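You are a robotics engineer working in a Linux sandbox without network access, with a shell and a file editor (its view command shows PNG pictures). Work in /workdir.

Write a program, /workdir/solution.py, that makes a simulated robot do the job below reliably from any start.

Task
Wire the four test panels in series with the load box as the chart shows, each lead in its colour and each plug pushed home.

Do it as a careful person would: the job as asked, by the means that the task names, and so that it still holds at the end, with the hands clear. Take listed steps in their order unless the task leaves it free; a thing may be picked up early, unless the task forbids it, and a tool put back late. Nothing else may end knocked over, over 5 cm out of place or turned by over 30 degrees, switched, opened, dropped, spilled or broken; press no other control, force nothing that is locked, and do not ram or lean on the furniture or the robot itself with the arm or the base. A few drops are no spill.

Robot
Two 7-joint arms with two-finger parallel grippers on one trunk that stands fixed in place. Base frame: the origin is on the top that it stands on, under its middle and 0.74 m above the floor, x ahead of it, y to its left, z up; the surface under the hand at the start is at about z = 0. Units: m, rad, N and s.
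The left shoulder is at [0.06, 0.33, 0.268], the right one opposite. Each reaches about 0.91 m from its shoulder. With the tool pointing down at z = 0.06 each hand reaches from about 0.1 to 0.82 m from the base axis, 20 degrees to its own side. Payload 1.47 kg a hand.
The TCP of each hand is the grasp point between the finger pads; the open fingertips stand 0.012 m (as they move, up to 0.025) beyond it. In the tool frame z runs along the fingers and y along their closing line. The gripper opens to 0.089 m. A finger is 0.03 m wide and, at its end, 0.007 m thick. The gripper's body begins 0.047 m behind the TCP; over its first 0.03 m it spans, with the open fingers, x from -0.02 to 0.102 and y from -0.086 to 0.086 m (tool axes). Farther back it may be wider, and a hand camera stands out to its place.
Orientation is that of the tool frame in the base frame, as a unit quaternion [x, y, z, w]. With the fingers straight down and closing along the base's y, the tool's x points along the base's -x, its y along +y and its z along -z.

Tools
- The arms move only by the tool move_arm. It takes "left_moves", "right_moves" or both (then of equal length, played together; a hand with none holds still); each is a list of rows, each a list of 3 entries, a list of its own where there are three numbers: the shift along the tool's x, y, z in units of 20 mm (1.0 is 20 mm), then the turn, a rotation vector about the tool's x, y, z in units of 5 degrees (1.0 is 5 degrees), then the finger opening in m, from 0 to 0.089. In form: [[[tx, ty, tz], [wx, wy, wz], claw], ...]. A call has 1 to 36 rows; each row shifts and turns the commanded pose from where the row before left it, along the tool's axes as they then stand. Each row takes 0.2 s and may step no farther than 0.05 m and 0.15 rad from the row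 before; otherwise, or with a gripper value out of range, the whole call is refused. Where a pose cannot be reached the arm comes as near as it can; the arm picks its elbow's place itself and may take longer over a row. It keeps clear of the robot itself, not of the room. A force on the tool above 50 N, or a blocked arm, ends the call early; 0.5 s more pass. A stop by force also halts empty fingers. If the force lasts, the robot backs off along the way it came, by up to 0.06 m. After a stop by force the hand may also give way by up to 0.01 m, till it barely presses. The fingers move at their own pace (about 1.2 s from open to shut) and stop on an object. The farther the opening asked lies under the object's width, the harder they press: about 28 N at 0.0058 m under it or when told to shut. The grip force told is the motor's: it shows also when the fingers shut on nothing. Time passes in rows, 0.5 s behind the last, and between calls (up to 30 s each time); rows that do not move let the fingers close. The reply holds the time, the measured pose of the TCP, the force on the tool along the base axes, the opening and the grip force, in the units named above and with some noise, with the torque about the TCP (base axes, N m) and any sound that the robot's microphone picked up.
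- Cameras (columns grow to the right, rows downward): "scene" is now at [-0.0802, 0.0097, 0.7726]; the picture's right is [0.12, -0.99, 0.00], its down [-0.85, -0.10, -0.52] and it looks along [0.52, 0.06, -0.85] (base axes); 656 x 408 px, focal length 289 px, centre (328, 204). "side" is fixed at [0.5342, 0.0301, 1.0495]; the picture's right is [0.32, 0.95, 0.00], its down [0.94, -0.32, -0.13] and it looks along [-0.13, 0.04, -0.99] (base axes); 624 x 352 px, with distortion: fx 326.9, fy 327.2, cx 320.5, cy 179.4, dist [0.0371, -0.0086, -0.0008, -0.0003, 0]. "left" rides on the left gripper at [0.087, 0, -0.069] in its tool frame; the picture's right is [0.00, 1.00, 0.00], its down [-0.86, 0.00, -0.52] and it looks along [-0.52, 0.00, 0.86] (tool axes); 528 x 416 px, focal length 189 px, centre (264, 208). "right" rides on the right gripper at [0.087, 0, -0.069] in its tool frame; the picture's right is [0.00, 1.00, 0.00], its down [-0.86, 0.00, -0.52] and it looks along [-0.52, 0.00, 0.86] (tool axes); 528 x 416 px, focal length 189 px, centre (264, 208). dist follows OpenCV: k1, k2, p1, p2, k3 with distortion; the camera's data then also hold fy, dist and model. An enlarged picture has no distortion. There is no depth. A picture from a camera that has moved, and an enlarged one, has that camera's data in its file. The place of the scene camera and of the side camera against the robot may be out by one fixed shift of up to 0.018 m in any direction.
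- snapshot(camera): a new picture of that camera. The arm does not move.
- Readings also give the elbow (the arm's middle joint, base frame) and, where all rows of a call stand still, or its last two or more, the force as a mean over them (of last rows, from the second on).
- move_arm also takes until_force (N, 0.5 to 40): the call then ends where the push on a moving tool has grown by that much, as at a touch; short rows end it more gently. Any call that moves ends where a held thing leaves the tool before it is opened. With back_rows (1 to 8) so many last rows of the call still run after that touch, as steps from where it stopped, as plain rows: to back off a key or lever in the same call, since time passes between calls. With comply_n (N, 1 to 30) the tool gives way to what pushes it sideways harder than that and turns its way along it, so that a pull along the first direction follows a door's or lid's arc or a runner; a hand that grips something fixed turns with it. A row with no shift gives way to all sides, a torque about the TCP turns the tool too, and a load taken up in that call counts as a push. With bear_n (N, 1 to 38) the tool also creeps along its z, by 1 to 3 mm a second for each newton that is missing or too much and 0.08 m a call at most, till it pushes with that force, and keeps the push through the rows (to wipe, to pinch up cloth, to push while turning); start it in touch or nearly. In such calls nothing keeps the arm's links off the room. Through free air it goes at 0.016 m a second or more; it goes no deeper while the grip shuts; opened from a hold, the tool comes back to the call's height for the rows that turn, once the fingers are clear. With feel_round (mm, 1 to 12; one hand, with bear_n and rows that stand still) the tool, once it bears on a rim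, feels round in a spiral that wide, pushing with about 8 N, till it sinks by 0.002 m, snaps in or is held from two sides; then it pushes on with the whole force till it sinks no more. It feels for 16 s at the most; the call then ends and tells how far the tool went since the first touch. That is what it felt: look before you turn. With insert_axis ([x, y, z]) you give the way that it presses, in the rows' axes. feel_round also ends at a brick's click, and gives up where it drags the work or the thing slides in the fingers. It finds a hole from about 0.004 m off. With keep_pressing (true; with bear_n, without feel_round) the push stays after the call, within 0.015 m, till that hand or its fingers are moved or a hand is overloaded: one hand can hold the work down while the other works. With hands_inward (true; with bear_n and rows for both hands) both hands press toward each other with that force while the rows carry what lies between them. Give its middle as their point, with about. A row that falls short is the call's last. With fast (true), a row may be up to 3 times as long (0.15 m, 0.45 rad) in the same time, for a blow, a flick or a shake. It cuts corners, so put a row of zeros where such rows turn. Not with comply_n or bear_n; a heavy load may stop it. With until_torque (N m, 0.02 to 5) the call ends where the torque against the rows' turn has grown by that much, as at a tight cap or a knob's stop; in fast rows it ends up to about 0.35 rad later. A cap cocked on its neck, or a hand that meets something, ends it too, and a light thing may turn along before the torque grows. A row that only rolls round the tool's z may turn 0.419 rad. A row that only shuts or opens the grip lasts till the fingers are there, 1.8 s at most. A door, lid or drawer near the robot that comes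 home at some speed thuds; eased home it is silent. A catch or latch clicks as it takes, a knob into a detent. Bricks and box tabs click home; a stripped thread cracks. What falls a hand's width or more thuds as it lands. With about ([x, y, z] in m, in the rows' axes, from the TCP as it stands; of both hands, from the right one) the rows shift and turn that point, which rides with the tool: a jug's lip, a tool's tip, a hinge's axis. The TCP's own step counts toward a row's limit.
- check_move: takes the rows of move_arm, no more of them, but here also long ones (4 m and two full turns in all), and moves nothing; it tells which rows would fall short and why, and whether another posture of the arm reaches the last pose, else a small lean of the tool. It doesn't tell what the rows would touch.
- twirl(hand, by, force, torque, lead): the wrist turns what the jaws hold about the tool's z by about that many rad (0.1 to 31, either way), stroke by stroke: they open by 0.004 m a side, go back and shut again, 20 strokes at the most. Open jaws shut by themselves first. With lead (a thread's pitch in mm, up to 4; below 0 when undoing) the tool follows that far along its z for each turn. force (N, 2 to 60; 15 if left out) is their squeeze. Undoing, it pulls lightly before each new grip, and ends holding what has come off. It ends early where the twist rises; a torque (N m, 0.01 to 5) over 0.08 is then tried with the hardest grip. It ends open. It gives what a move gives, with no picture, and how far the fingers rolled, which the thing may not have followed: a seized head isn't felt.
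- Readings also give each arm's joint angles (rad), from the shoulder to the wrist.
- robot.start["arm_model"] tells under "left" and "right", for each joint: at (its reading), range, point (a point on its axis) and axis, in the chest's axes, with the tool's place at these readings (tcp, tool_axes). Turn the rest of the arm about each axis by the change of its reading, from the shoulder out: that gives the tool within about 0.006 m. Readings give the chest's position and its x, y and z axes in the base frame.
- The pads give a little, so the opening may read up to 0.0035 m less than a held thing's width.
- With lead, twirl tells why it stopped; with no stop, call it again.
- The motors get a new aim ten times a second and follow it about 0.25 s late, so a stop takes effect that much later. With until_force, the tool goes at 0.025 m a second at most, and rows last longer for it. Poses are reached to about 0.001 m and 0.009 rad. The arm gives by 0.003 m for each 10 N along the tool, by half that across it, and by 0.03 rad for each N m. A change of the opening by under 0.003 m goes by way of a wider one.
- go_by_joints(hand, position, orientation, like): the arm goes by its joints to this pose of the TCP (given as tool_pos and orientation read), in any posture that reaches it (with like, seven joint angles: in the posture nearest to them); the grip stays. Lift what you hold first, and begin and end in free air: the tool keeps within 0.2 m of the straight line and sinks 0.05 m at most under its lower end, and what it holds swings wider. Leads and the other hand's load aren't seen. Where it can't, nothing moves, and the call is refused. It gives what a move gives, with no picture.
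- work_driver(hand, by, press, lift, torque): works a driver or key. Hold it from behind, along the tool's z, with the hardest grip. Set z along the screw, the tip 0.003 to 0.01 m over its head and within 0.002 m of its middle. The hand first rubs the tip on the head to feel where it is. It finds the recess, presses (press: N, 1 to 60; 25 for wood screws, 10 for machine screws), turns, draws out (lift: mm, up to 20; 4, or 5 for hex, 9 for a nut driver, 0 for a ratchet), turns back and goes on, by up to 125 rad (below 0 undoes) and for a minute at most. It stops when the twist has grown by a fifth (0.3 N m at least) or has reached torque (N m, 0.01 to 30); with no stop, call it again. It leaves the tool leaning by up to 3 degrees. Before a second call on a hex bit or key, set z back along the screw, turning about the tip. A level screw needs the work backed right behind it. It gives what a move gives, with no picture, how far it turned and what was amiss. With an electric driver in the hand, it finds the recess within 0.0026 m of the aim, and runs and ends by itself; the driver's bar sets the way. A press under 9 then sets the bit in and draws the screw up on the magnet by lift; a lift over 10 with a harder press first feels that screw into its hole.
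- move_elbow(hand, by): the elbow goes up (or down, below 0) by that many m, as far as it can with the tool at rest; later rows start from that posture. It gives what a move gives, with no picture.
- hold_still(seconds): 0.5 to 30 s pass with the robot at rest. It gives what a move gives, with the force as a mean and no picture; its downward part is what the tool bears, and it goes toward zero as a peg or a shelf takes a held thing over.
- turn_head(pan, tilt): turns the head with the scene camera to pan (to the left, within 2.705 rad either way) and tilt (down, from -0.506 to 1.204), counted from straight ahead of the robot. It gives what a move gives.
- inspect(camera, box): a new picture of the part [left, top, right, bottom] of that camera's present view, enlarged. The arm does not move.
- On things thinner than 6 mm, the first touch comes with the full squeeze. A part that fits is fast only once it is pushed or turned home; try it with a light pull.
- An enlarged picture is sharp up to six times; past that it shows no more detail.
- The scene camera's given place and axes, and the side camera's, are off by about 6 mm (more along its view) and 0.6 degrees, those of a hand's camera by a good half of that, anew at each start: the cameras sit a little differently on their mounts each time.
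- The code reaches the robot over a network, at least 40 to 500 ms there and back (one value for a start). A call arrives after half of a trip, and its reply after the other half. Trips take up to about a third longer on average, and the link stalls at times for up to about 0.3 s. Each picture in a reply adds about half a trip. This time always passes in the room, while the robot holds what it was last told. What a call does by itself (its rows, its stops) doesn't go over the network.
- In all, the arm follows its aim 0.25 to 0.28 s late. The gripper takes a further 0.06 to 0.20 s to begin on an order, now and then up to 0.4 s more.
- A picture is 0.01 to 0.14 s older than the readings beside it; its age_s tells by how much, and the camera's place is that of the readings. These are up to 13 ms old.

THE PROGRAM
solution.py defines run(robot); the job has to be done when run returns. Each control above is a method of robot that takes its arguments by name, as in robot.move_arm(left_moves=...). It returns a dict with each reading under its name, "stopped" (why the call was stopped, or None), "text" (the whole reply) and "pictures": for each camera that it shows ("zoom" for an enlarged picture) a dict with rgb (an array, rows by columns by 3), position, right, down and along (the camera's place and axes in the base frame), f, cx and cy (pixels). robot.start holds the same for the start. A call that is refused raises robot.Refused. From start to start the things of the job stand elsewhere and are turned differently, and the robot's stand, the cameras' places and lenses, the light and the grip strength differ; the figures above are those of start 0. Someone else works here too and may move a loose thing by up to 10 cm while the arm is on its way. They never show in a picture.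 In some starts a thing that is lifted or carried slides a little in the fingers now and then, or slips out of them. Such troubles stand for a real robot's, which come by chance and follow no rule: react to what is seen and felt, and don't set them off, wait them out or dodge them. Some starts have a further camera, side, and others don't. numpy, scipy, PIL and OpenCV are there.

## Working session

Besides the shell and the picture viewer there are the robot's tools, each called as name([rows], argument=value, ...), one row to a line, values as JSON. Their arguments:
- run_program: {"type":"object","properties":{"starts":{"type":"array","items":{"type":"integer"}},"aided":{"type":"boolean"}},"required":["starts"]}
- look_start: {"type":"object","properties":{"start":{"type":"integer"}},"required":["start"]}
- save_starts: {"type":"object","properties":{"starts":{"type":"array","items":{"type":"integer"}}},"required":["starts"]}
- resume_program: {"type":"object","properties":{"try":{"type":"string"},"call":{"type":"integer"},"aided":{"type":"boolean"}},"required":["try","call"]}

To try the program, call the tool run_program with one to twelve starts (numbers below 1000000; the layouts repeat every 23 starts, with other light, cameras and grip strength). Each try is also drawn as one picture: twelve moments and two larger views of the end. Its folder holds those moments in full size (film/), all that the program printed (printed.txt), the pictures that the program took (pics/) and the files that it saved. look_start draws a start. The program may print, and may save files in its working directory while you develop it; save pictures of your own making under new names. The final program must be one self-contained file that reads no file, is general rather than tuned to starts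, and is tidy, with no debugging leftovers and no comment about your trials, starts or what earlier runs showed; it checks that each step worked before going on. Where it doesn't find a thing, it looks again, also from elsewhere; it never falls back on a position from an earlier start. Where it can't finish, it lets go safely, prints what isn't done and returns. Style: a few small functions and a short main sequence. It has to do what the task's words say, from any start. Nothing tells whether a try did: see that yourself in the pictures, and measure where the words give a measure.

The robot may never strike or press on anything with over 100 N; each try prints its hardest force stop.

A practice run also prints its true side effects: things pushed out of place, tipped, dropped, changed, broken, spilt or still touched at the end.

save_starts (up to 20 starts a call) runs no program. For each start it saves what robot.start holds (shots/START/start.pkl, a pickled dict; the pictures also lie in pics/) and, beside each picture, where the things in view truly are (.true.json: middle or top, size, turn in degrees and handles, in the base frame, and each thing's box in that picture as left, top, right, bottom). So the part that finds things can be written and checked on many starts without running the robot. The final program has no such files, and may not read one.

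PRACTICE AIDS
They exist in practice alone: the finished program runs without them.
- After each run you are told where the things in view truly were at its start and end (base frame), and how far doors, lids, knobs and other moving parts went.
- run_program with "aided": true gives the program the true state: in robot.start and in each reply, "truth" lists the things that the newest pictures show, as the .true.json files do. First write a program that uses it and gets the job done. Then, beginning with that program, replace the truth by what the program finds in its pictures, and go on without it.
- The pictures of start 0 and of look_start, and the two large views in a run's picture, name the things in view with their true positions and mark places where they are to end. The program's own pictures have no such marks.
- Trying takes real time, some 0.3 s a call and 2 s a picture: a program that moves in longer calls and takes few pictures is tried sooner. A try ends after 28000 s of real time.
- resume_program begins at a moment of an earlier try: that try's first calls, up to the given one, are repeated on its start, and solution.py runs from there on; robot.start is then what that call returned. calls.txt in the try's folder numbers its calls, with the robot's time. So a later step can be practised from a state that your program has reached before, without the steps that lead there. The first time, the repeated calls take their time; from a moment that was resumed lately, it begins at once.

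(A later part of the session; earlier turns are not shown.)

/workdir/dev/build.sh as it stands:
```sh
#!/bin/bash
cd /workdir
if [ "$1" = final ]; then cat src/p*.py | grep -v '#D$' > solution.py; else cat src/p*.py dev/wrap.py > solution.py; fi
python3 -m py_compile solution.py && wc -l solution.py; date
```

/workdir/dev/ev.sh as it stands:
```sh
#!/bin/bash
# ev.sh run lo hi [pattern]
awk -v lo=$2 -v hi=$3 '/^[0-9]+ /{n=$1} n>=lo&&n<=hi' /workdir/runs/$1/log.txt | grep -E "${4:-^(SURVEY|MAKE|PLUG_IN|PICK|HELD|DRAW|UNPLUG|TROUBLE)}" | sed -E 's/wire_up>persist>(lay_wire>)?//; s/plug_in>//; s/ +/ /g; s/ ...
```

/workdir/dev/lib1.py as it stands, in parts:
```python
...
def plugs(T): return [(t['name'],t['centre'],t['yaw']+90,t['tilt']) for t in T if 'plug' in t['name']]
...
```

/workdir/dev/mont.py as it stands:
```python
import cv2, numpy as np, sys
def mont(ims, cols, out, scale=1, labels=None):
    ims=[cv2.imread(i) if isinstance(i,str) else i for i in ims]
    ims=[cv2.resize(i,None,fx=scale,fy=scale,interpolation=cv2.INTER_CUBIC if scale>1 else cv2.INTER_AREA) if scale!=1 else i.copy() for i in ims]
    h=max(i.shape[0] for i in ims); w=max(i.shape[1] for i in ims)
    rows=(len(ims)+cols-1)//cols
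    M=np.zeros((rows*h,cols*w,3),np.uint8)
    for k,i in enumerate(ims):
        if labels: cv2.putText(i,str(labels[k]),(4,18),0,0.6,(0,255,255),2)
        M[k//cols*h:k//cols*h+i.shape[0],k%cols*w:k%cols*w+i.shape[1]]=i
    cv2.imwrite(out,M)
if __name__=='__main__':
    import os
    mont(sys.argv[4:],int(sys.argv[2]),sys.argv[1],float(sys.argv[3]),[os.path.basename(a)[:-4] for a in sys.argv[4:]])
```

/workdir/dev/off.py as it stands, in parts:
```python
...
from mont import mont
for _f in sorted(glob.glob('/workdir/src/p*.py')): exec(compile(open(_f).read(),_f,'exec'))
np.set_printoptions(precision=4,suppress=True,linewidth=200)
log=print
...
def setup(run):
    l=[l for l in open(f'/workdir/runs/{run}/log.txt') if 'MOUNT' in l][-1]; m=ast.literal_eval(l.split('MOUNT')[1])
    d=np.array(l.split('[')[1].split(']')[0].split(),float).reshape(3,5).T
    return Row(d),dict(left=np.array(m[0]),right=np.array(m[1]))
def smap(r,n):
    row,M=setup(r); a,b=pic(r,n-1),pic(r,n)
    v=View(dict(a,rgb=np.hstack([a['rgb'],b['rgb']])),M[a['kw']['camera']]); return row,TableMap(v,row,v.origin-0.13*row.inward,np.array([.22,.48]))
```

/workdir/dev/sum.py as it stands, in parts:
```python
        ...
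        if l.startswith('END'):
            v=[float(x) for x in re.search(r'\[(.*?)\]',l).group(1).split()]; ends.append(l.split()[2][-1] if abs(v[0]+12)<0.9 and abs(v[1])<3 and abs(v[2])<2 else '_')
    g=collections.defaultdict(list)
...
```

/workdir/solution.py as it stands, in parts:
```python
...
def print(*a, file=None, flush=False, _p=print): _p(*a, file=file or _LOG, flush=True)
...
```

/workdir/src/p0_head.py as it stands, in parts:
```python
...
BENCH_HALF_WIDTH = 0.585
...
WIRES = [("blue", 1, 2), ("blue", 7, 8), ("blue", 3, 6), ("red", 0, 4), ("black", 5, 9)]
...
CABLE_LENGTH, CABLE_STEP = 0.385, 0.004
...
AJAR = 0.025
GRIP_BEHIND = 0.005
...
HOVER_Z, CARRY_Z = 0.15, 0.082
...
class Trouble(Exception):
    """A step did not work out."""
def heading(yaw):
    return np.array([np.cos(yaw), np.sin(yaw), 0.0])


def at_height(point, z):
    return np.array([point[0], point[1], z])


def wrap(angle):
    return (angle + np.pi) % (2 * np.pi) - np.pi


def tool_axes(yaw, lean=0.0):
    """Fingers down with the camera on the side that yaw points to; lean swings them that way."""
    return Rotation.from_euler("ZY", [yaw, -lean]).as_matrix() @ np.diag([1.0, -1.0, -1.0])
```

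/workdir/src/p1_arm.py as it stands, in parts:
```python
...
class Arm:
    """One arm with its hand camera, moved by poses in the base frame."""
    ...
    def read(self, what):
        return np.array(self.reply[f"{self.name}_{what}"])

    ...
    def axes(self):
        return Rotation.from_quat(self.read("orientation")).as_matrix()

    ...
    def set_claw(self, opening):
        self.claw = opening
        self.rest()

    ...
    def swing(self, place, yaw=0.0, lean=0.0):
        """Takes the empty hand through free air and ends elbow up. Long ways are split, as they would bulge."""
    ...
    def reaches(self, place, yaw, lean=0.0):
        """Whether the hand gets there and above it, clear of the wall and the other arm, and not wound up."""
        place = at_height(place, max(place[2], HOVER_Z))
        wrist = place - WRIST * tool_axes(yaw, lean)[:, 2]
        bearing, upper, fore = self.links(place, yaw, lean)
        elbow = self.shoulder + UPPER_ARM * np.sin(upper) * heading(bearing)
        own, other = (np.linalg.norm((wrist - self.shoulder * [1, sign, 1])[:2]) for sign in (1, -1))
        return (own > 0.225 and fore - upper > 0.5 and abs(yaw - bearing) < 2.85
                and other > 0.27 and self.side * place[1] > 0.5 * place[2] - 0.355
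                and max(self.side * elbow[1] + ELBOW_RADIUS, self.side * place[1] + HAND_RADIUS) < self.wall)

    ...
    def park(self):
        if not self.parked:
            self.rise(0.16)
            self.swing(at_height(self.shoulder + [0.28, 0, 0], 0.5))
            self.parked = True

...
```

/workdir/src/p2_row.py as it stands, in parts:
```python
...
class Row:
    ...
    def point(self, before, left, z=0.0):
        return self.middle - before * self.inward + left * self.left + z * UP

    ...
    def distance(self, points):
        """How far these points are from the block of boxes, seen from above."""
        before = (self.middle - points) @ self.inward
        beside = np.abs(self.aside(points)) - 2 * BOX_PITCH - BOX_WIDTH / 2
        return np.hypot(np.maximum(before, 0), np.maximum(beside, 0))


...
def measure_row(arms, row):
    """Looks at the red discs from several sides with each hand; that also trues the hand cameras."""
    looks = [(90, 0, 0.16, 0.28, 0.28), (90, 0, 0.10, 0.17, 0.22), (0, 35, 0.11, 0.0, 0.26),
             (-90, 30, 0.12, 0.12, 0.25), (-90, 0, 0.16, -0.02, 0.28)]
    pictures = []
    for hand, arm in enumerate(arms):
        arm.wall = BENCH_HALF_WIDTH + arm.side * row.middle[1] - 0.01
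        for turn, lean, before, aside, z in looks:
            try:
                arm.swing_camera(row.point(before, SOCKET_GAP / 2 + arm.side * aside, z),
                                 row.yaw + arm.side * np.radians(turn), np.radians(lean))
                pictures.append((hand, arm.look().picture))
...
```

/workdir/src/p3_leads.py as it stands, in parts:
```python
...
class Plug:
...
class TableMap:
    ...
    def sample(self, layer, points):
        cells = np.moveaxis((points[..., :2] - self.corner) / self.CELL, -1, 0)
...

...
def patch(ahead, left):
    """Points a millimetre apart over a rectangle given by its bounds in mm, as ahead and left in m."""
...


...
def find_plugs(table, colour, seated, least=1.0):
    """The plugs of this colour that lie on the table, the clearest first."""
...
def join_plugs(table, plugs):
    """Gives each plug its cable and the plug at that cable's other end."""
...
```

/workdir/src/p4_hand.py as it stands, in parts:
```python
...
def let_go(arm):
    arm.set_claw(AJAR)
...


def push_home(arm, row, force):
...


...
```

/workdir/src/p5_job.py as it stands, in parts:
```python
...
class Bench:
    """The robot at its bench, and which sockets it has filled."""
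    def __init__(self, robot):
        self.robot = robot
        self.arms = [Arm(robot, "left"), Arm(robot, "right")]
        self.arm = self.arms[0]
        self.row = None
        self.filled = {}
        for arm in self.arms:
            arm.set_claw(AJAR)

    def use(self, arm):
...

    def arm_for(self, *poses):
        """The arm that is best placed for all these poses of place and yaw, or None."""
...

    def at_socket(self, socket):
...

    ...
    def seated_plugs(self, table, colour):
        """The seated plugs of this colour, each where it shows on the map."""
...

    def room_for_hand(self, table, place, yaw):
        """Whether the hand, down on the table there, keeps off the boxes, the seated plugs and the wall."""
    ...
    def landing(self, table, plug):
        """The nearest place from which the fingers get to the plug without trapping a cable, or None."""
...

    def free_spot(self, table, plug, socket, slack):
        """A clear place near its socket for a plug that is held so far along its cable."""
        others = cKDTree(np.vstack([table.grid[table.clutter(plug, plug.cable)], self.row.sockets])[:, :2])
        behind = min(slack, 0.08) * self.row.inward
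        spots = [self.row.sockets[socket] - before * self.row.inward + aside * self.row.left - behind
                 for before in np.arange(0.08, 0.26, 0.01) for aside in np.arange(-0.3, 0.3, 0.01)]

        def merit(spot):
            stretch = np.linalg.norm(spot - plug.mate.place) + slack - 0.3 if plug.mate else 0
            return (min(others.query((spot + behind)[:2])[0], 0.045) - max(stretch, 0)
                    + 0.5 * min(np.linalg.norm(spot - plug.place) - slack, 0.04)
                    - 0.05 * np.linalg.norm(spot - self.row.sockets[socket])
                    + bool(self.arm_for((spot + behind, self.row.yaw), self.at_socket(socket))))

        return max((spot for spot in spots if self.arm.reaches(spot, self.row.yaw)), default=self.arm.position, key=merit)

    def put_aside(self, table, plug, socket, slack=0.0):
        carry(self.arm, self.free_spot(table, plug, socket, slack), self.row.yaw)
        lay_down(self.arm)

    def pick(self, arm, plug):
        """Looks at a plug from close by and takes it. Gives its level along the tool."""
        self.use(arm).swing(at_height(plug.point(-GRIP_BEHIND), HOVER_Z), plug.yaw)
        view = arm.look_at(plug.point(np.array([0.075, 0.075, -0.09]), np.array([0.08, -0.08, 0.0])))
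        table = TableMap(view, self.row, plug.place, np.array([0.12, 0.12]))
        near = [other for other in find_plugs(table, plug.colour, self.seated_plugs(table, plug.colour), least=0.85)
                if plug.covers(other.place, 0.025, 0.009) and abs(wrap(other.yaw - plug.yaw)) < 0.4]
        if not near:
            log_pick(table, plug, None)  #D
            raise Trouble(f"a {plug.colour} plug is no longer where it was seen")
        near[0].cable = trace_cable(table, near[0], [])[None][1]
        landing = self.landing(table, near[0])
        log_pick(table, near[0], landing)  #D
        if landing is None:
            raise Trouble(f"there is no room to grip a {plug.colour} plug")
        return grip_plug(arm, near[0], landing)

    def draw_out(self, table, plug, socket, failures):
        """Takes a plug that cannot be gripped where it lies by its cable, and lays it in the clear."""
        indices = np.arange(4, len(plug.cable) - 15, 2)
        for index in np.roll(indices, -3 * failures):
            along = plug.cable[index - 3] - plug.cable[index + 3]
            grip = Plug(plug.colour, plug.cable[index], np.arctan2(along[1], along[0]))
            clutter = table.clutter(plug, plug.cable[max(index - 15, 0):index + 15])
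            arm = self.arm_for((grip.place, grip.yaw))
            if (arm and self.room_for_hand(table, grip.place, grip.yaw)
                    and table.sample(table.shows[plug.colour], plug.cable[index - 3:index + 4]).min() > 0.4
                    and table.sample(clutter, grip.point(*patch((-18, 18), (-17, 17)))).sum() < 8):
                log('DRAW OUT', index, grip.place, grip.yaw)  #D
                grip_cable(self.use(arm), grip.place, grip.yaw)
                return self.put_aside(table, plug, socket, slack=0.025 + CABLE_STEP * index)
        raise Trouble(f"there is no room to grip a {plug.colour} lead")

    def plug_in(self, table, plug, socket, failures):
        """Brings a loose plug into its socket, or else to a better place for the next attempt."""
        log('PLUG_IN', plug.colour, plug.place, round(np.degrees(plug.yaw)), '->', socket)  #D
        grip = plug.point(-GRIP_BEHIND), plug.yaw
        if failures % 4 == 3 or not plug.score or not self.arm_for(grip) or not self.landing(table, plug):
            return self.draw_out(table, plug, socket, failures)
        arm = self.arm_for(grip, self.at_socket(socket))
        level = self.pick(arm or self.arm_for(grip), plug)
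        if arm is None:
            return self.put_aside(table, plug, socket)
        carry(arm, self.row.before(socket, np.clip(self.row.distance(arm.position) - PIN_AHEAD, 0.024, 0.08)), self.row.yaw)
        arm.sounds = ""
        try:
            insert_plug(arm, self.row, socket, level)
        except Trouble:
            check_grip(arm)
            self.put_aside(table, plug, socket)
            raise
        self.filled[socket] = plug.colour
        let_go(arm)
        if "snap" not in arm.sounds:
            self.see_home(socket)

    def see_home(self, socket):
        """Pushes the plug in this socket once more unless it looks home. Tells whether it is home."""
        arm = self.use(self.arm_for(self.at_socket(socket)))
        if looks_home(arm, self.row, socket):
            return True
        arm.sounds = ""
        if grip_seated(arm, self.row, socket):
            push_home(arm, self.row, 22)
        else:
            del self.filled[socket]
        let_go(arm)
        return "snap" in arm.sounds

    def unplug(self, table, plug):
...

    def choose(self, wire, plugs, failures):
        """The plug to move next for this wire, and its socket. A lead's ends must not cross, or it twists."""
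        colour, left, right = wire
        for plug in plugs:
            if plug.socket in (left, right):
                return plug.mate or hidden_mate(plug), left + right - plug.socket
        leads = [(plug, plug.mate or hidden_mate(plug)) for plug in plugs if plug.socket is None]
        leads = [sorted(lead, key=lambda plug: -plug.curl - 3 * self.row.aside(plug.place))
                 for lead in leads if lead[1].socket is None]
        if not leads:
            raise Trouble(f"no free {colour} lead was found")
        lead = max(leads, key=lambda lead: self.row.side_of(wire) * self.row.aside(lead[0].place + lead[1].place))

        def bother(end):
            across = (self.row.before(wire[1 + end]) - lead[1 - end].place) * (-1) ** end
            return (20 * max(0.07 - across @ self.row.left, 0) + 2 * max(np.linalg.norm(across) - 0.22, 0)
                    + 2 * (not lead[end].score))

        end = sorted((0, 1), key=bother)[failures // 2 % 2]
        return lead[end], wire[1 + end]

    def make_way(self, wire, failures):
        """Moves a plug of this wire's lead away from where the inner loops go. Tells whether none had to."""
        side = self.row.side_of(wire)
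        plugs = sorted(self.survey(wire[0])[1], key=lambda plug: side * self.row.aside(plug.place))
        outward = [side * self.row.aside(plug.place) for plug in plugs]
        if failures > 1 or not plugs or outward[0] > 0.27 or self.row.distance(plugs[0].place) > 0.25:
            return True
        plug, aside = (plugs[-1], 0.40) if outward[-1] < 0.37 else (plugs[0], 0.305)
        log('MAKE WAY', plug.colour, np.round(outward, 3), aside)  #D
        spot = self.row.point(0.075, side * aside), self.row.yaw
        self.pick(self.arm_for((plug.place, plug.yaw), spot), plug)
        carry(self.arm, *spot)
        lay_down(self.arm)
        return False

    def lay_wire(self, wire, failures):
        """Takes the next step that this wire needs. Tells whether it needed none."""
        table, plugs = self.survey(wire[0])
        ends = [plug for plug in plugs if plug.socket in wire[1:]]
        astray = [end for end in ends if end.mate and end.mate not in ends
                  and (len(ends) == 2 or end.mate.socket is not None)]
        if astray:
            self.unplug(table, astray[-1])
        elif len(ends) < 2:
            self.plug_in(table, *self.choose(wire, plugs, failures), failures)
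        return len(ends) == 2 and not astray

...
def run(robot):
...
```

View /workdir/tmp/a.png

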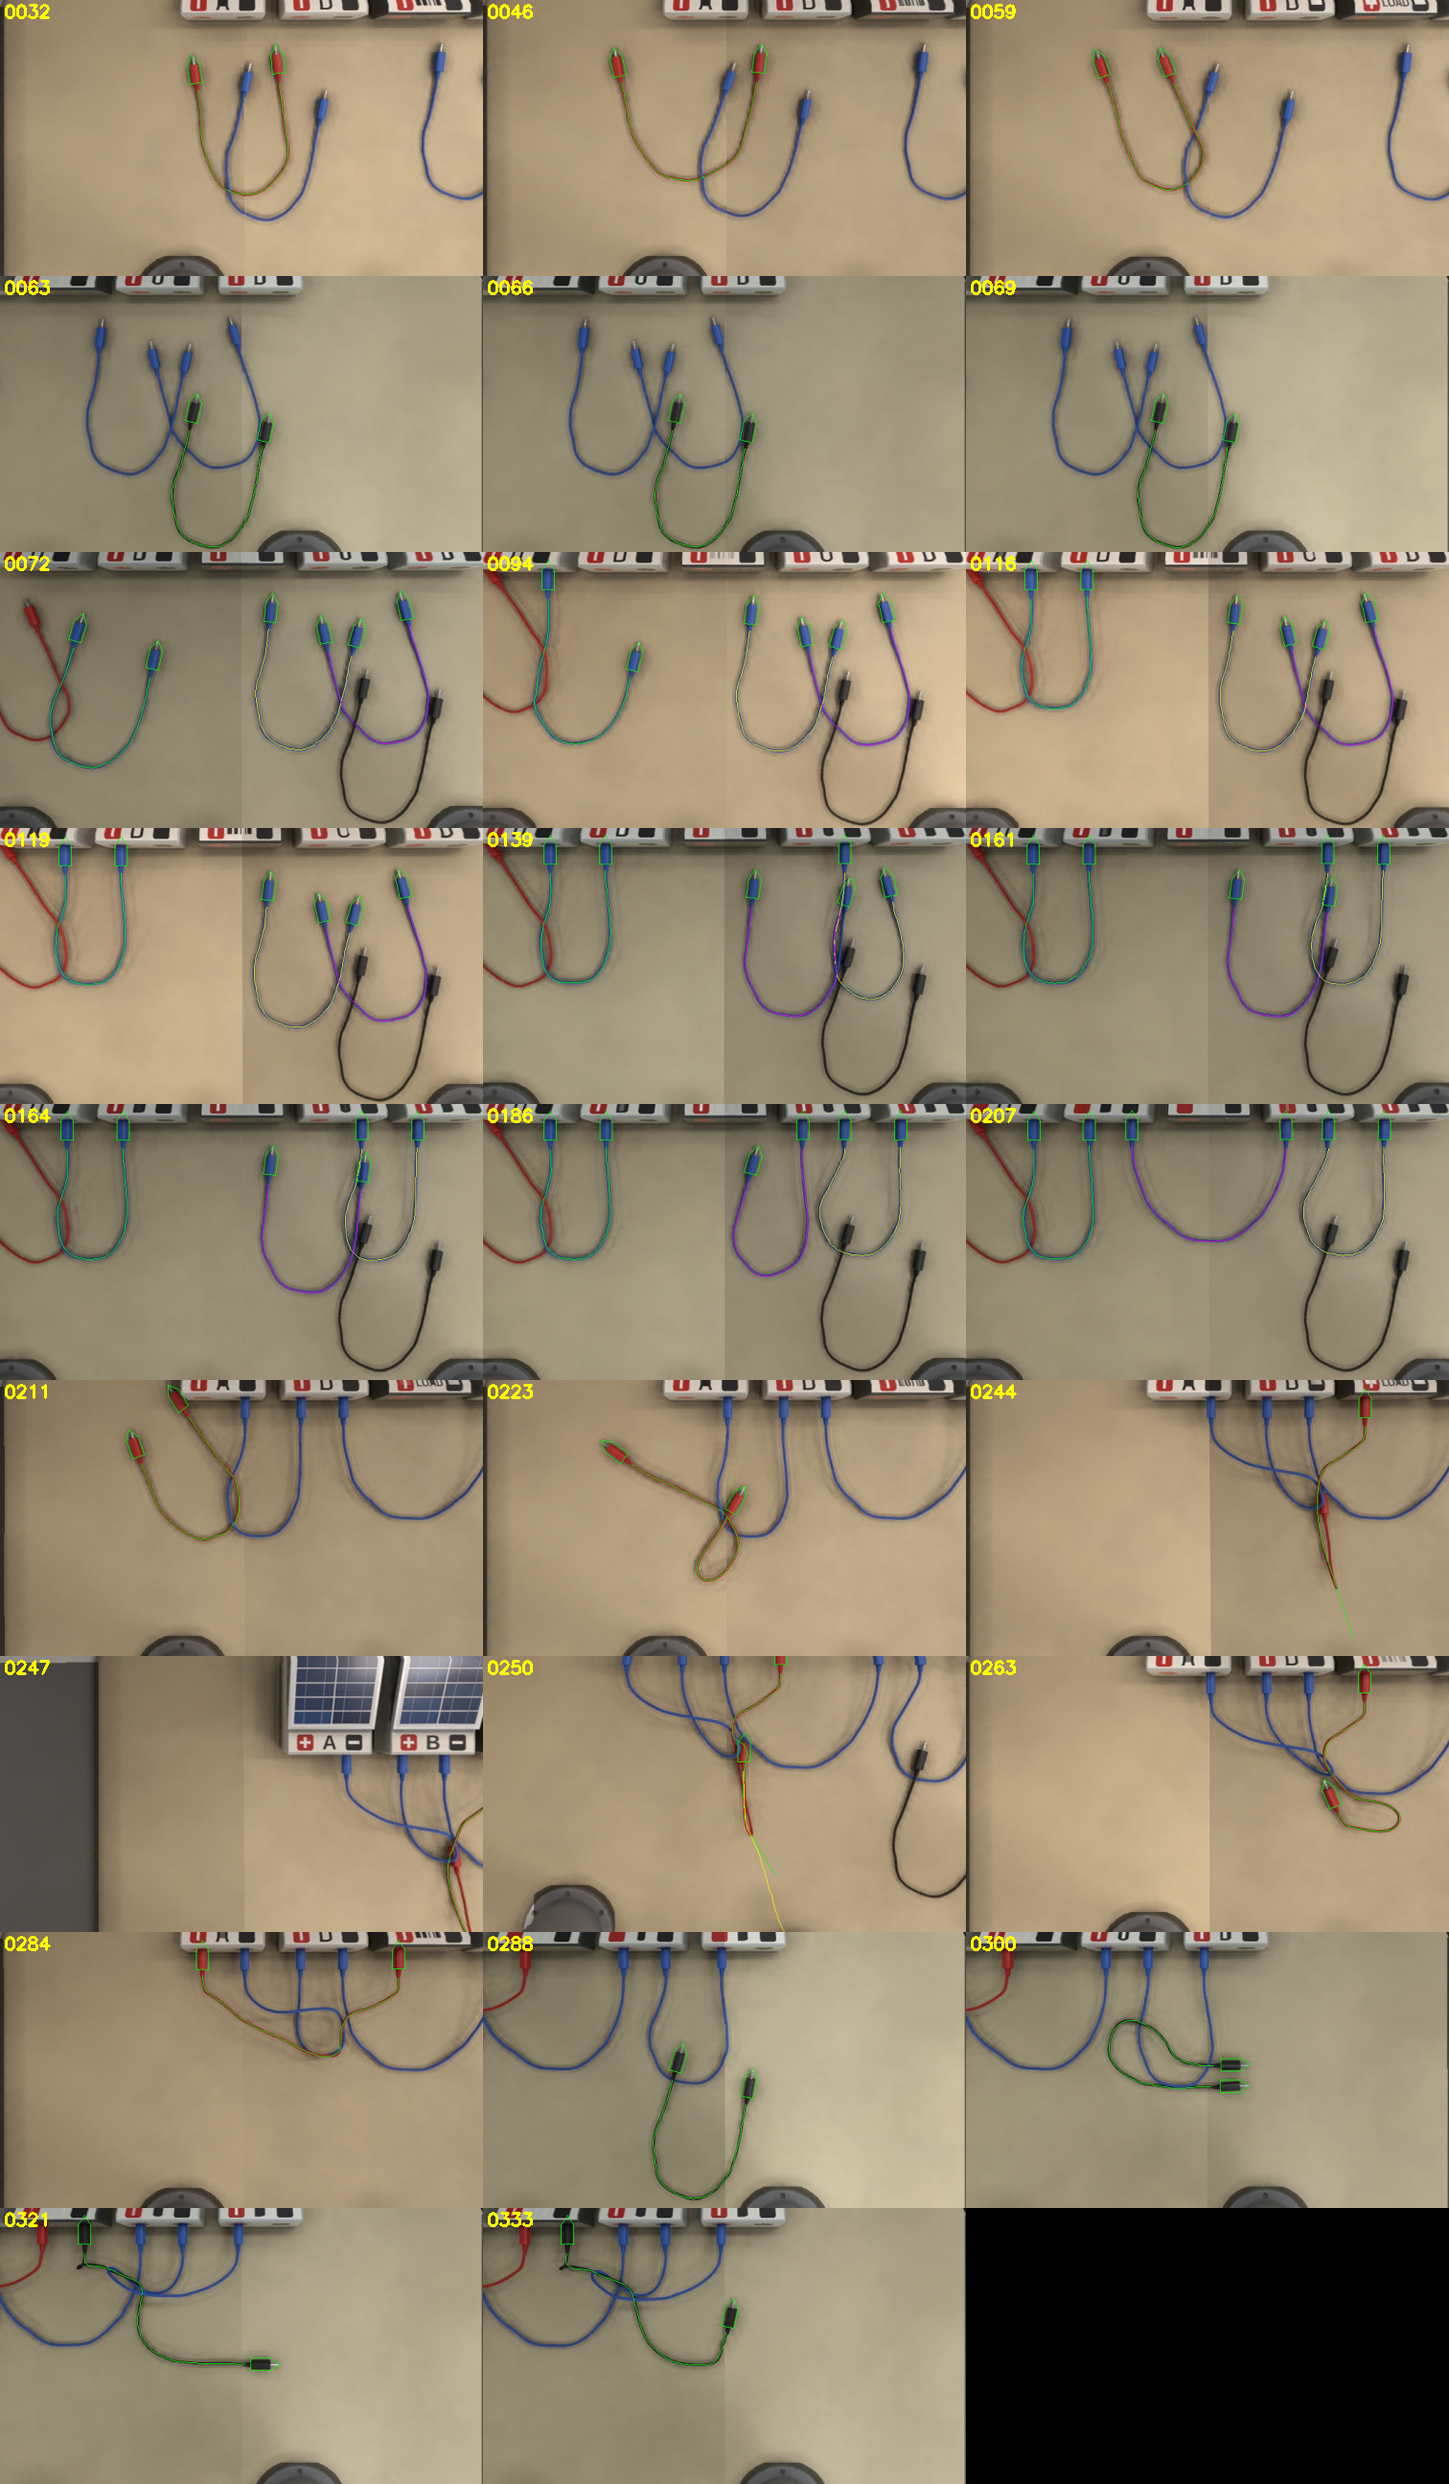

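```bash
cd /workdir && cat > dev/seq.py <<'E'
import sys,glob,os,cv2; sys.path.insert(0,'/workdir/dev')
from mont import mont
I=[];N=[]
for a in sys.argv[1:]:
    run,lo,hi,*x=a.split(':'); x=int(x[0]) if x else 220
    for f in sorted(glob.glob(f"/workdir/runs/{run.replace('_','_start')}/s[0-9]*.png")):
        n=int(os.path.basename(f)[1:5])
        if int(lo)<=n<=int(hi): I.append(cv2.imread(f)[:350,x:x+520]); N.append(f"{run[4:]}:{n}")
mont(I,4,'/workdir/tmp/a.png',0.7,N)
E
for a in "14 100 190" "17 95 180" "11 40 300"; do set -- $a; dev/ev.sh 012_start$1 $2 $3 '^(MAKE|PLUG_IN|DRAW|TROUBLE)' 50 | sed 's/PLUG_IN //' | tr '\n' ';'; echo; done; python3 dev/seq.py 012_14:110:160:380 012_17:104:170:380 012_11:45:95:80
```

```text
blue [ 0.4146 -0.1201] -2 -> 7;blue [ 0.4135 -0.241] 0 -> 8;blue [ 0.376 -0.0424] 13 -> 3;blue [ 0.4036 -0.157] -10 -> 6;
blue [0.3177 0.0098] 6 -> 2;blue [ 0.2625 -0.229] 8 -> 8;TROUBLE there is no room to grip a blue lead;blue [ 0.2626 -0.229] 8 -> 8;TROUBLE there is no room to grip a blue lead;blue [ 0.2436 -0.109] 11 -> 7;blue [ 0.3151 -0.2411] 72 -> 8;
blue [0.3932 0.0069] -24 -> 1;blue [ 0.3319 -0.1184] -52 -> 2;blue [ 0.3463 -0.2182] 9 -> 7;blue [ 0.3683 -0.337] 8 -> 8;blue [ 0.3804 -0.0572] 7 -> 3;blue [ 0.396 -0.1745] -16 -> 6;red [0.2853 0.1772] 79 -> 4;TROUBLE the fingers met something on their way to ;red [0.2852 0.1772] 80 -> 4;TROUBLE a lead got caught or slipped out while it ;red [0.3368 0.0153] 5 -> 4;TROUBLE a lead got caught or slipped out while it ;red [ 0.3493 -0.0329] -4 -> 4;DRAW OUT 22 [ 0.2353 -0.0356] 0.2968588999119782;red [0.2503 0.1644] 27 -> 0;DRAW OUT 42 [0.0977 0.0605] 1.5367790324588266;red [0.3304 0.0513] 20 -> 0;TROUBLE the plug has shifted in the fingers;red [0.3606 0.2374] 100 -> 4;
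```

View /workdir/tmp/a.png

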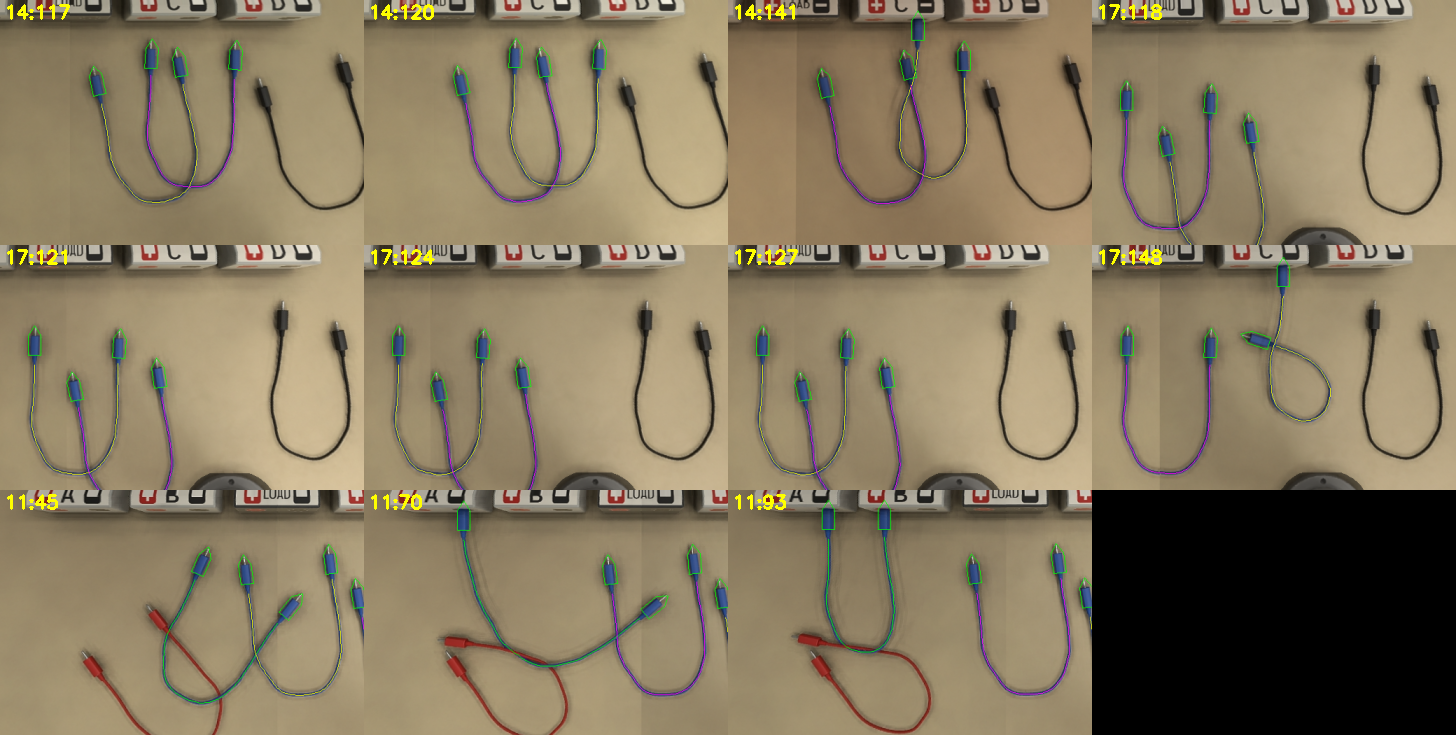

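```bash
cd /workdir && cat src/p0_head.py src/p1_arm.py > solution.py && cat >> solution.py <<'E'
def run(robot):
    L,R=Arm(robot,'left'),Arm(robot,'right'); out=open('probe.txt','w')
    for a in (L,R): a.set_claw(AJAR); a.park()
    def t(a,p,yaw):
        try:
            a.swing(at_height(p,HOVER_Z),np.radians(yaw))
            r=robot.check_move(**{a.name+'_moves':[[[0,0,6.2],[0,0,0],AJAR]]})['text']
            x=[l[:70] for l in a.reply['text'].split('\n') if 'leant' in l]
            return 'ok'+(str(x) if x else '')+':'+r[-110:].replace('\n','|')
        except Exception as e: return 'NO '+str(e)[:90]
    for b in (0,30,60):
        for rad in (0.21,0.19,0.17,0.15):
            for yaw in (0,-90,150):
                print('own',b,rad,yaw,t(R,R.shoulder+rad*heading(np.radians(b)),yaw),file=out,flush=True)
    for p in [(0.25,0.16),(0.22,0.14),(0.2,0.1),(0.16,0.05),(0.12,0),(0.28,0.24),(0.32,0.29),(0.24,0.2)]:
        for yaw in (0,80):
            print('cross',p,yaw,t(R,np.array([*p,0]),yaw),file=out,flush=True)
E
```

```text
(no output)
```

run_program(starts=[3], aided=true)

```text
start 3: the program ran to its end; ended at 191 s after 106 calls; force stops 0; side effects: none; picture: runs/013_start3/film.png
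truly, at the start (base frame, m): red lead middle [0.221, 0.354, 0.003]; red plug middle [0.334, 0.419, 0.007], turned -87.0 degrees; red plug middle [0.34, 0.299, 0.007], turned -87.0 degrees; blue lead middle [0.185, 0.085, 0.004]; blue plug middle [0.302, 0.152, 0.007], turned -90.0 degrees; blue plug middle [0.297, -0.003, 0.007], turned -102.0 degrees; blue lead middle [0.257, -0.018, 0.003]; blue plug middle [0.348, 0.073, 0.007], turned -74.0 degrees; blue plug middle [0.387, -0.042, 0.007], turned -74.0 degrees; blue lead middle [0.223, -0.12, 0.004]; blue plug middle [0.307, -0.019, 0.007], turned -67.0 degrees; blue plug middle [0.353, -0.13, 0.007], turned -67.0 degrees; black lead middle [0.273, -0.279, 0.003]; black plug middle [0.403, -0.291, 0.007], turned -123.0 degrees; black plug middle [0.338, -0.392, 0.007], turned -123.0 degrees
truly, at the end (base frame, m): red lead middle [0.221, 0.354, 0.003]; red plug middle [0.334, 0.419, 0.007], turned -87.0 degrees; red plug middle [0.34, 0.299, 0.007], turned -87.0 degrees; blue lead middle [0.185, 0.085, 0.004]; blue plug middle [0.302, 0.152, 0.007], turned -90.0 degrees; blue plug middle [0.297, -0.003, 0.007], turned -102.0 degrees; blue lead middle [0.257, -0.018, 0.003]; blue plug middle [0.348, 0.073, 0.007], turned -74.0 degrees; blue plug middle [0.387, -0.042, 0.007], turned -74.0 degrees; blue lead middle [0.223, -0.12, 0.004]; blue plug middle [0.307, -0.019, 0.007], turned -67.0 degrees; blue plug middle [0.353, -0.13, 0.007], turned -67.0 degrees; black lead middle [0.273, -0.279, 0.003]; black plug middle [0.403, -0.291, 0.007], turned -123.0 degrees; black plug middle [0.338, -0.392, 0.007], turned -123.0 degrees
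```

```bash
cd /workdir && dev/build.sh && f=$(ls -d runs/*_start3 | tail -1)/probe.txt; head -1 $f; ok=$(head -1 $f | cut -d: -f2-); grep -vF "ok:$ok" $f | cut -c1-170
```

```text
1102 solution.py
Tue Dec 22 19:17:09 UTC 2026
own 0 0.21 0 ok:every row is in reach
own 0 0.17 0 ok:ts end (1 is at the shoulder); short by 0.018 m and 0.0 rad; another posture of the arm reaches the last pose)
own 0 0.17 -90 ok:ts end (1 is at the shoulder); short by 0.018 m and 0.0 rad; another posture of the arm reaches the last pose)
own 0 0.17 150 ok:ts end (1 is at the shoulder); short by 0.018 m and 0.0 rad; another posture of the arm reaches the last pose)
own 0 0.15 0 ok:ts end (1 is at the shoulder); short by 0.058 m and 0.0 rad; another posture of the arm reaches the last pose)
own 0 0.15 -90 ok:ts end (1 is at the shoulder); short by 0.058 m and 0.0 rad; another posture of the arm reaches the last pose)
own 0 0.15 150 NO it found no way there; nothing moved
own 30 0.17 0 ok:ts end (1 is at the shoulder); short by 0.016 m and 0.0 rad; another posture of the arm reaches the last pose)
own 30 0.17 -90 ok:ts end (1 is at the shoulder); short by 0.016 m and 0.0 rad; another posture of the arm reaches the last pose)
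own 30 0.17 150 ok:ts end (1 is at the shoulder); short by 0.016 m and 0.0 rad; another posture of the arm reaches the last pose)
own 30 0.15 0 ok:ts end (1 is at the shoulder); short by 0.058 m and 0.0 rad; another posture of the arm reaches the last pose)
own 30 0.15 -90 ok:ts end (1 is at the shoulder); short by 0.058 m and 0.0 rad; another posture of the arm reaches the last pose)
own 30 0.15 150 ok:ts end (1 is at the shoulder); short by 0.058 m and 0.0 rad; another posture of the arm reaches the last pose)
own 60 0.19 -90 ok:ts end (1 is at the shoulder); short by 0.032 m and 0.0 rad; another posture of the arm reaches the last pose)
own 60 0.17 0 ok:ts end (1 is at the shoulder); short by 0.011 m and 0.0 rad; another posture of the arm reaches the last pose)
own 60 0.17 -90 ok:ts end (1 is at the shoulder); short by 0.073 m and 0.0 rad; another posture of the arm reaches the last pose)
own 60 0.17 150 ok:ts end (1 is at the shoulder); short by 0.011 m and 0.0 rad; another posture of the arm reaches the last pose)
own 60 0.15 0 ok:ts end (1 is at the shoulder); short by 0.058 m and 0.0 rad; another posture of the arm reaches the last pose)
own 60 0.15 -90 NO it found no way there; nothing moved
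own 60 0.15 150 ok:ts end (1 is at the shoulder); short by 0.058 m and 0.0 rad; another posture of the arm reaches the last pose)
```

```bash
cd /workdir && cat > dev/ed.py <<'E'
def sub(f,a,b):
    s=open(f).read(); assert s.count(a)>=1,(f,a); open(f,'w').write(s.replace(a,b,1))
def block(f,a,b,new):
    s=open(f).read(); i=s.index(a); j=s.index(b,i) if b else len(s); open(f,'w').write(s[:i]+new+s[j:])
H,A,R,L,D,J=['/workdir/src/'+n for n in ('p0_head.py','p1_arm.py','p2_row.py','p3_leads.py','p4_hand.py','p5_job.py')]
E
python3 - <<'E'
exec(open('/workdir/dev/ed.py').read())
sub(A,"own > 0.225","own > 0.195"); sub(A,"other > 0.27 and self.side * place[1] > 0.5 * place[2] - 0.355","other > 0.22 and self.side * place[1] > 0.5 * place[2] - 0.37")
sub(R,"(-90, 30, 0.12, 0.12, 0.25)","(-90, 30, 0.11, 0.03, 0.25)")
sub(J,"        self.filled = {}\n","        self.filled = {}\n        self.snapped = {}\n")
block(J,"    def free_spot(","    def pick(",'''    def grippable(self, table, plug):
        return plug.score and self.arm_for((plug.point(-GRIP_BEHIND), plug.yaw)) and self.landing(table, plug)

    def put_aside(self, table, plug, socket, slack=0.0):
        """Lays a plug, held so far along its cable, in the nearest clear place on its own side of its mate."""
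        row, arm = self.row, self.arm
        yaw = row.yaw if slack < 0.1 else np.arctan2(arm.axes[1, 0], arm.axes[0, 0])
        side = 1 if socket in [wire[1] for wire in WIRES] else -1
        others = cKDTree(np.vstack([table.grid[table.clutter(plug, plug.cable)], row.sockets])[:, :2])
        behind = min(slack, 0.08) * row.inward
        spots = [row.point(before, aside) - behind for before, aside in patch((8, 26), (-42, 42)).T * 10]

        def merit(spot):
            place, away = spot + behind, np.linalg.norm(spot - plug.place)
            mate = plug.mate.place if plug.mate else plug.cable[-1]
            return (min(others.query(place[:2])[0], 0.04) + 0.6 * min(away - slack, 0.04) - 0.12 * away
                    + min(0.3 - slack - np.linalg.norm(spot - mate), 0) + 0.2 * min(side * (place - mate) @ row.left, 0.06)
                    + bool(self.arm_for((place, row.yaw), self.at_socket(socket))))

        carry(arm, max((spot for spot in spots if arm.reaches(spot, yaw)), default=arm.position, key=merit), yaw)
        lay_down(arm)

''')
block(J,"    def draw_out(","    def plug_in(",'''    def draw_out(self, table, plug, socket, failures):
        """Takes a plug that cannot be gripped where it lies by its cable, and lays it in the clear."""
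        holds = []
        for rank, index in enumerate(np.roll(np.arange(4, len(plug.cable) - 15, 2), -3 * failures)):
            along = plug.cable[index - 3] - plug.cable[index + 3]
            grip = Plug(plug.colour, plug.cable[index], np.arctan2(along[1], along[0]))
            if index > 18:
                grip.yaw = wrap(2 * grip.yaw) / 2
            if (self.arm_for((grip.place, grip.yaw)) and self.room_for_hand(table, grip.place, grip.yaw)
                    and table.sample(table.shows[plug.colour], plug.cable[index - 3:index + 4]).min() > 0.4):
                clutter = table.clutter(plug, plug.cable[max(index - 15, 0):index + 15])
                holds.append((rank + table.sample(clutter, grip.point(*patch((-18, 18), (-17, 17)))).sum(), index, grip))
        if not holds:
            raise Trouble(f"there is no room to grip a {plug.colour} lead")
        _, index, grip = min(holds)
        log('DRAW OUT', index, grip.place, grip.yaw)  #D
        grip_cable(self.use(self.arm_for((grip.place, grip.yaw))), grip.place, grip.yaw)
        self.put_aside(table, plug, socket, slack=0.025 + CABLE_STEP * index)

''')
sub(J,"        if failures % 4 == 3 or not plug.score or not self.arm_for(grip) or not self.landing(table, plug):","        if failures % 4 == 3 or not self.grippable(table, plug):")
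sub(J,'''        self.filled[socket] = plug.colour
        let_go(arm)
        if "snap" not in arm.sounds:''','''        self.filled[socket], self.snapped[socket] = plug.colour, "snap" in arm.sounds
        let_go(arm)
        if not self.snapped[socket]:''')
sub(J,'''            push_home(arm, self.row, 22)
        else:
            del self.filled[socket]
        let_go(arm)
        return "snap" in arm.sounds''','''            push_home(arm, self.row, 22)
            self.snapped[socket] |= "snap" in arm.sounds
        else:
            del self.filled[socket]
        let_go(arm)
        return socket in self.filled and self.snapped[socket]''')
sub(J,"    def choose(self, wire, plugs, failures):","    def choose(self, table, wire, plugs, failures):")
sub(J,"+ 2 * (not lead[end].score))","+ 2 * (not lead[end].score) + 0.6 * (not self.grippable(table, lead[end])))")
sub(J,"self.choose(wire, plugs, failures)","self.choose(table, wire, plugs, failures)")
block(J,"        plug, aside = (plugs[-1], 0.40)","        lay_down(self.arm)\n        return False",'''        plug, aside = (plugs[-1], 0.40) if outward[-1] < 0.36 else (plugs[0], 0.31)
        log('MAKE WAY', plug.colour, np.round(outward, 3), aside)  #D
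        grip, back = (plug.point(-GRIP_BEHIND), plug.yaw), np.clip(self.row.distance(plug.place), 0.1, 0.13)
        spots = [(self.row.point(before, side * (aside - less)), self.row.yaw) for less in (0, 0.025) for before in (back, 0.075)]
        spot = max(spots, key=lambda spot: bool(self.arm_for(grip, spot)))
        self.pick(self.arm_for(grip, spot), plug)
        carry(self.arm, *spot)
''')
s=open('/workdir/dev/sum.py').read().replace("abs(v[0]+12)<0.9","abs(v[0]+12)<2.2"); open('/workdir/dev/sum.py','w').write(s)
E
dev/build.sh; cat > tmp/t3.py <<'E'
exec(open('/workdir/dev/off.py').read())
log_survey=lambda *a:None
import time
def bench(run,filled):
    class F: 
        start={}
        def move_arm(s,**k): return dict(stopped=None,text='')
    b=Bench(F()); b.row,_=setup(run); b.filled=filled
    for a in b.arms: a.wall=BENCH_HALF_WIDTH+a.side*b.row.middle[1]
    return b
def surv(b,run,n,col):
    _,T=smap(run,n); S=b.seated_plugs(T,col); P=S+find_plugs(T,col,S)[:(6 if col=='blue' else 2)-len(S)]; join_plugs(T,P); return T,P
def grip_cable(arm,p,y): arm.reply={arm.name+'_tool_pos':p,arm.name+'_orientation':Rotation.from_matrix(tool_axes(y)).as_quat()}
def carry(arm,p,y): print('carry',arm.name,p,y)
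def lay_down(a): pass
B={k:'blue' for k in (1,2,3,6,7,8)}
for run,n,col,fl,w in [('012_start15',211,'red',B,3),('012_start17',255,'red',{**B,0:'red'},3),('012_start15',288,'black',B,4)]:
    b=bench(run,fl); T,P=surv(b,run,n,col); t=time.time(); p,s=b.choose(T,WIRES[w],P,0); print(run,n,p.place,s,b.grippable(T,p)); b.draw_out(T,p,s,0); print(time.time()-t)
for run,n,col,w in [('012_start11',32,'red',3),('012_start17',31,'red',3),('012_start15',63,'black',4)]:
    b=bench(run,{}); b.survey=lambda c:surv(b,run,n,c); b.pick=lambda a,p:print('pick',a and a.name,p.place); b.make_way(WIRES[w],0)
E
python3 tmp/t3.py
```

```text
1111 solution.py
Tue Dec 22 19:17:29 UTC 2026
012_start15 211 [0.466  0.3362 0.0065] 4 None
DRAW OUT 6 [0.4227 0.3074 0.0065] 0.6221169430585352
carry left [0.3385 0.3381 0.    ] 0.000739644835533921
1.6908116340637207
012_start17 255 [0.368  0.0514 0.0065] 4 None
DRAW OUT 56 [0.2331 0.1641 0.0065] 0.7850486842881002Traceback (most recent call last):
  File "/workdir/tmp/t3.py", line 18, in <module>
    b=bench(run,fl); T,P=surv(b,run,n,col); t=time.time(); p,s=b.choose(T,WIRES[w],P,0); print(run,n,p.place,s,b.grippable(T,p)); b.draw_out(T,p,s,0); print(time.time()-t)
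                                                                                                                                  ~~~~~~~~~~^^^^^^^^^
  File "/workdir/src/p5_job.py", line 157, in draw_out
    grip_cable(self.use(self.arm_for((grip.place, grip.yaw))), grip.place, grip.yaw)
               ~~~~~~~~^^^^^^^^^^^^^^^^^^^^^^^^^^^^^^^^^^^^^^
  File "/workdir/src/p5_job.py", line 29, in use
    self.arm.park()
    ~~~~~~~~~~~~~^^
  File "/workdir/src/p1_arm.py", line 158, in park
    self.rise(0.16)
    ~~~~~~~~~^^^^^^
  File "/workdir/src/p1_arm.py", line 153, in rise
    if self.position[2] < height - 0.005:
       ^^^^^^^^^^^^^
  File "/workdir/src/p1_arm.py", line 69, in position
    return self.read("tool_pos")
           ~~~~~~~~~^^^^^^^^^^^^
  File "/workdir/src/p1_arm.py", line 65, in read
    return np.array(self.reply[f"{self.name}_{what}"])
                    ~~~~~~~~~~^^^^^^^^^^^^^^^^^^^^^^^
KeyError: 'left_tool_pos'
```

```bash
cd /workdir && sed -i 's/^def lay_down(a): pass/def lay_down(a): pass\nArm.park=lambda s:None/' tmp/t3.py && python3 tmp/t3.py | tail -14
```

```text
0.8793790340423584
012_start15 288 [ 0.269  -0.2817  0.0065] 9 Landing(ahead=np.float64(0.0), left=np.float64(0.0), crowded=False, pin_covered=np.False_)
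DRAW OUT 68 [ 0.1822 -0.1434  0.0065] 0.035467153547232844
carry left [ 0.3078 -0.1819  0.    ] 0.035467153547232844
0.5186614990234375
MAKE WAY red [0.17  0.263] 0.4
pick right [0.2479 0.1605 0.0065]
carry left [0.3385 0.2727 0.    ] 0.0003703703534352431
MAKE WAY red [0.154 0.269] 0.4
pick right [0.3246 0.1668 0.0065]
carry left [0.3168 0.2728 0.    ] 0.0024105275024176105
MAKE WAY black [0.175 0.279] 0.4
pick right [ 0.2689 -0.281   0.0065]
carry left [ 0.338  -0.4019  0.    ] 0.000739644835533921
```

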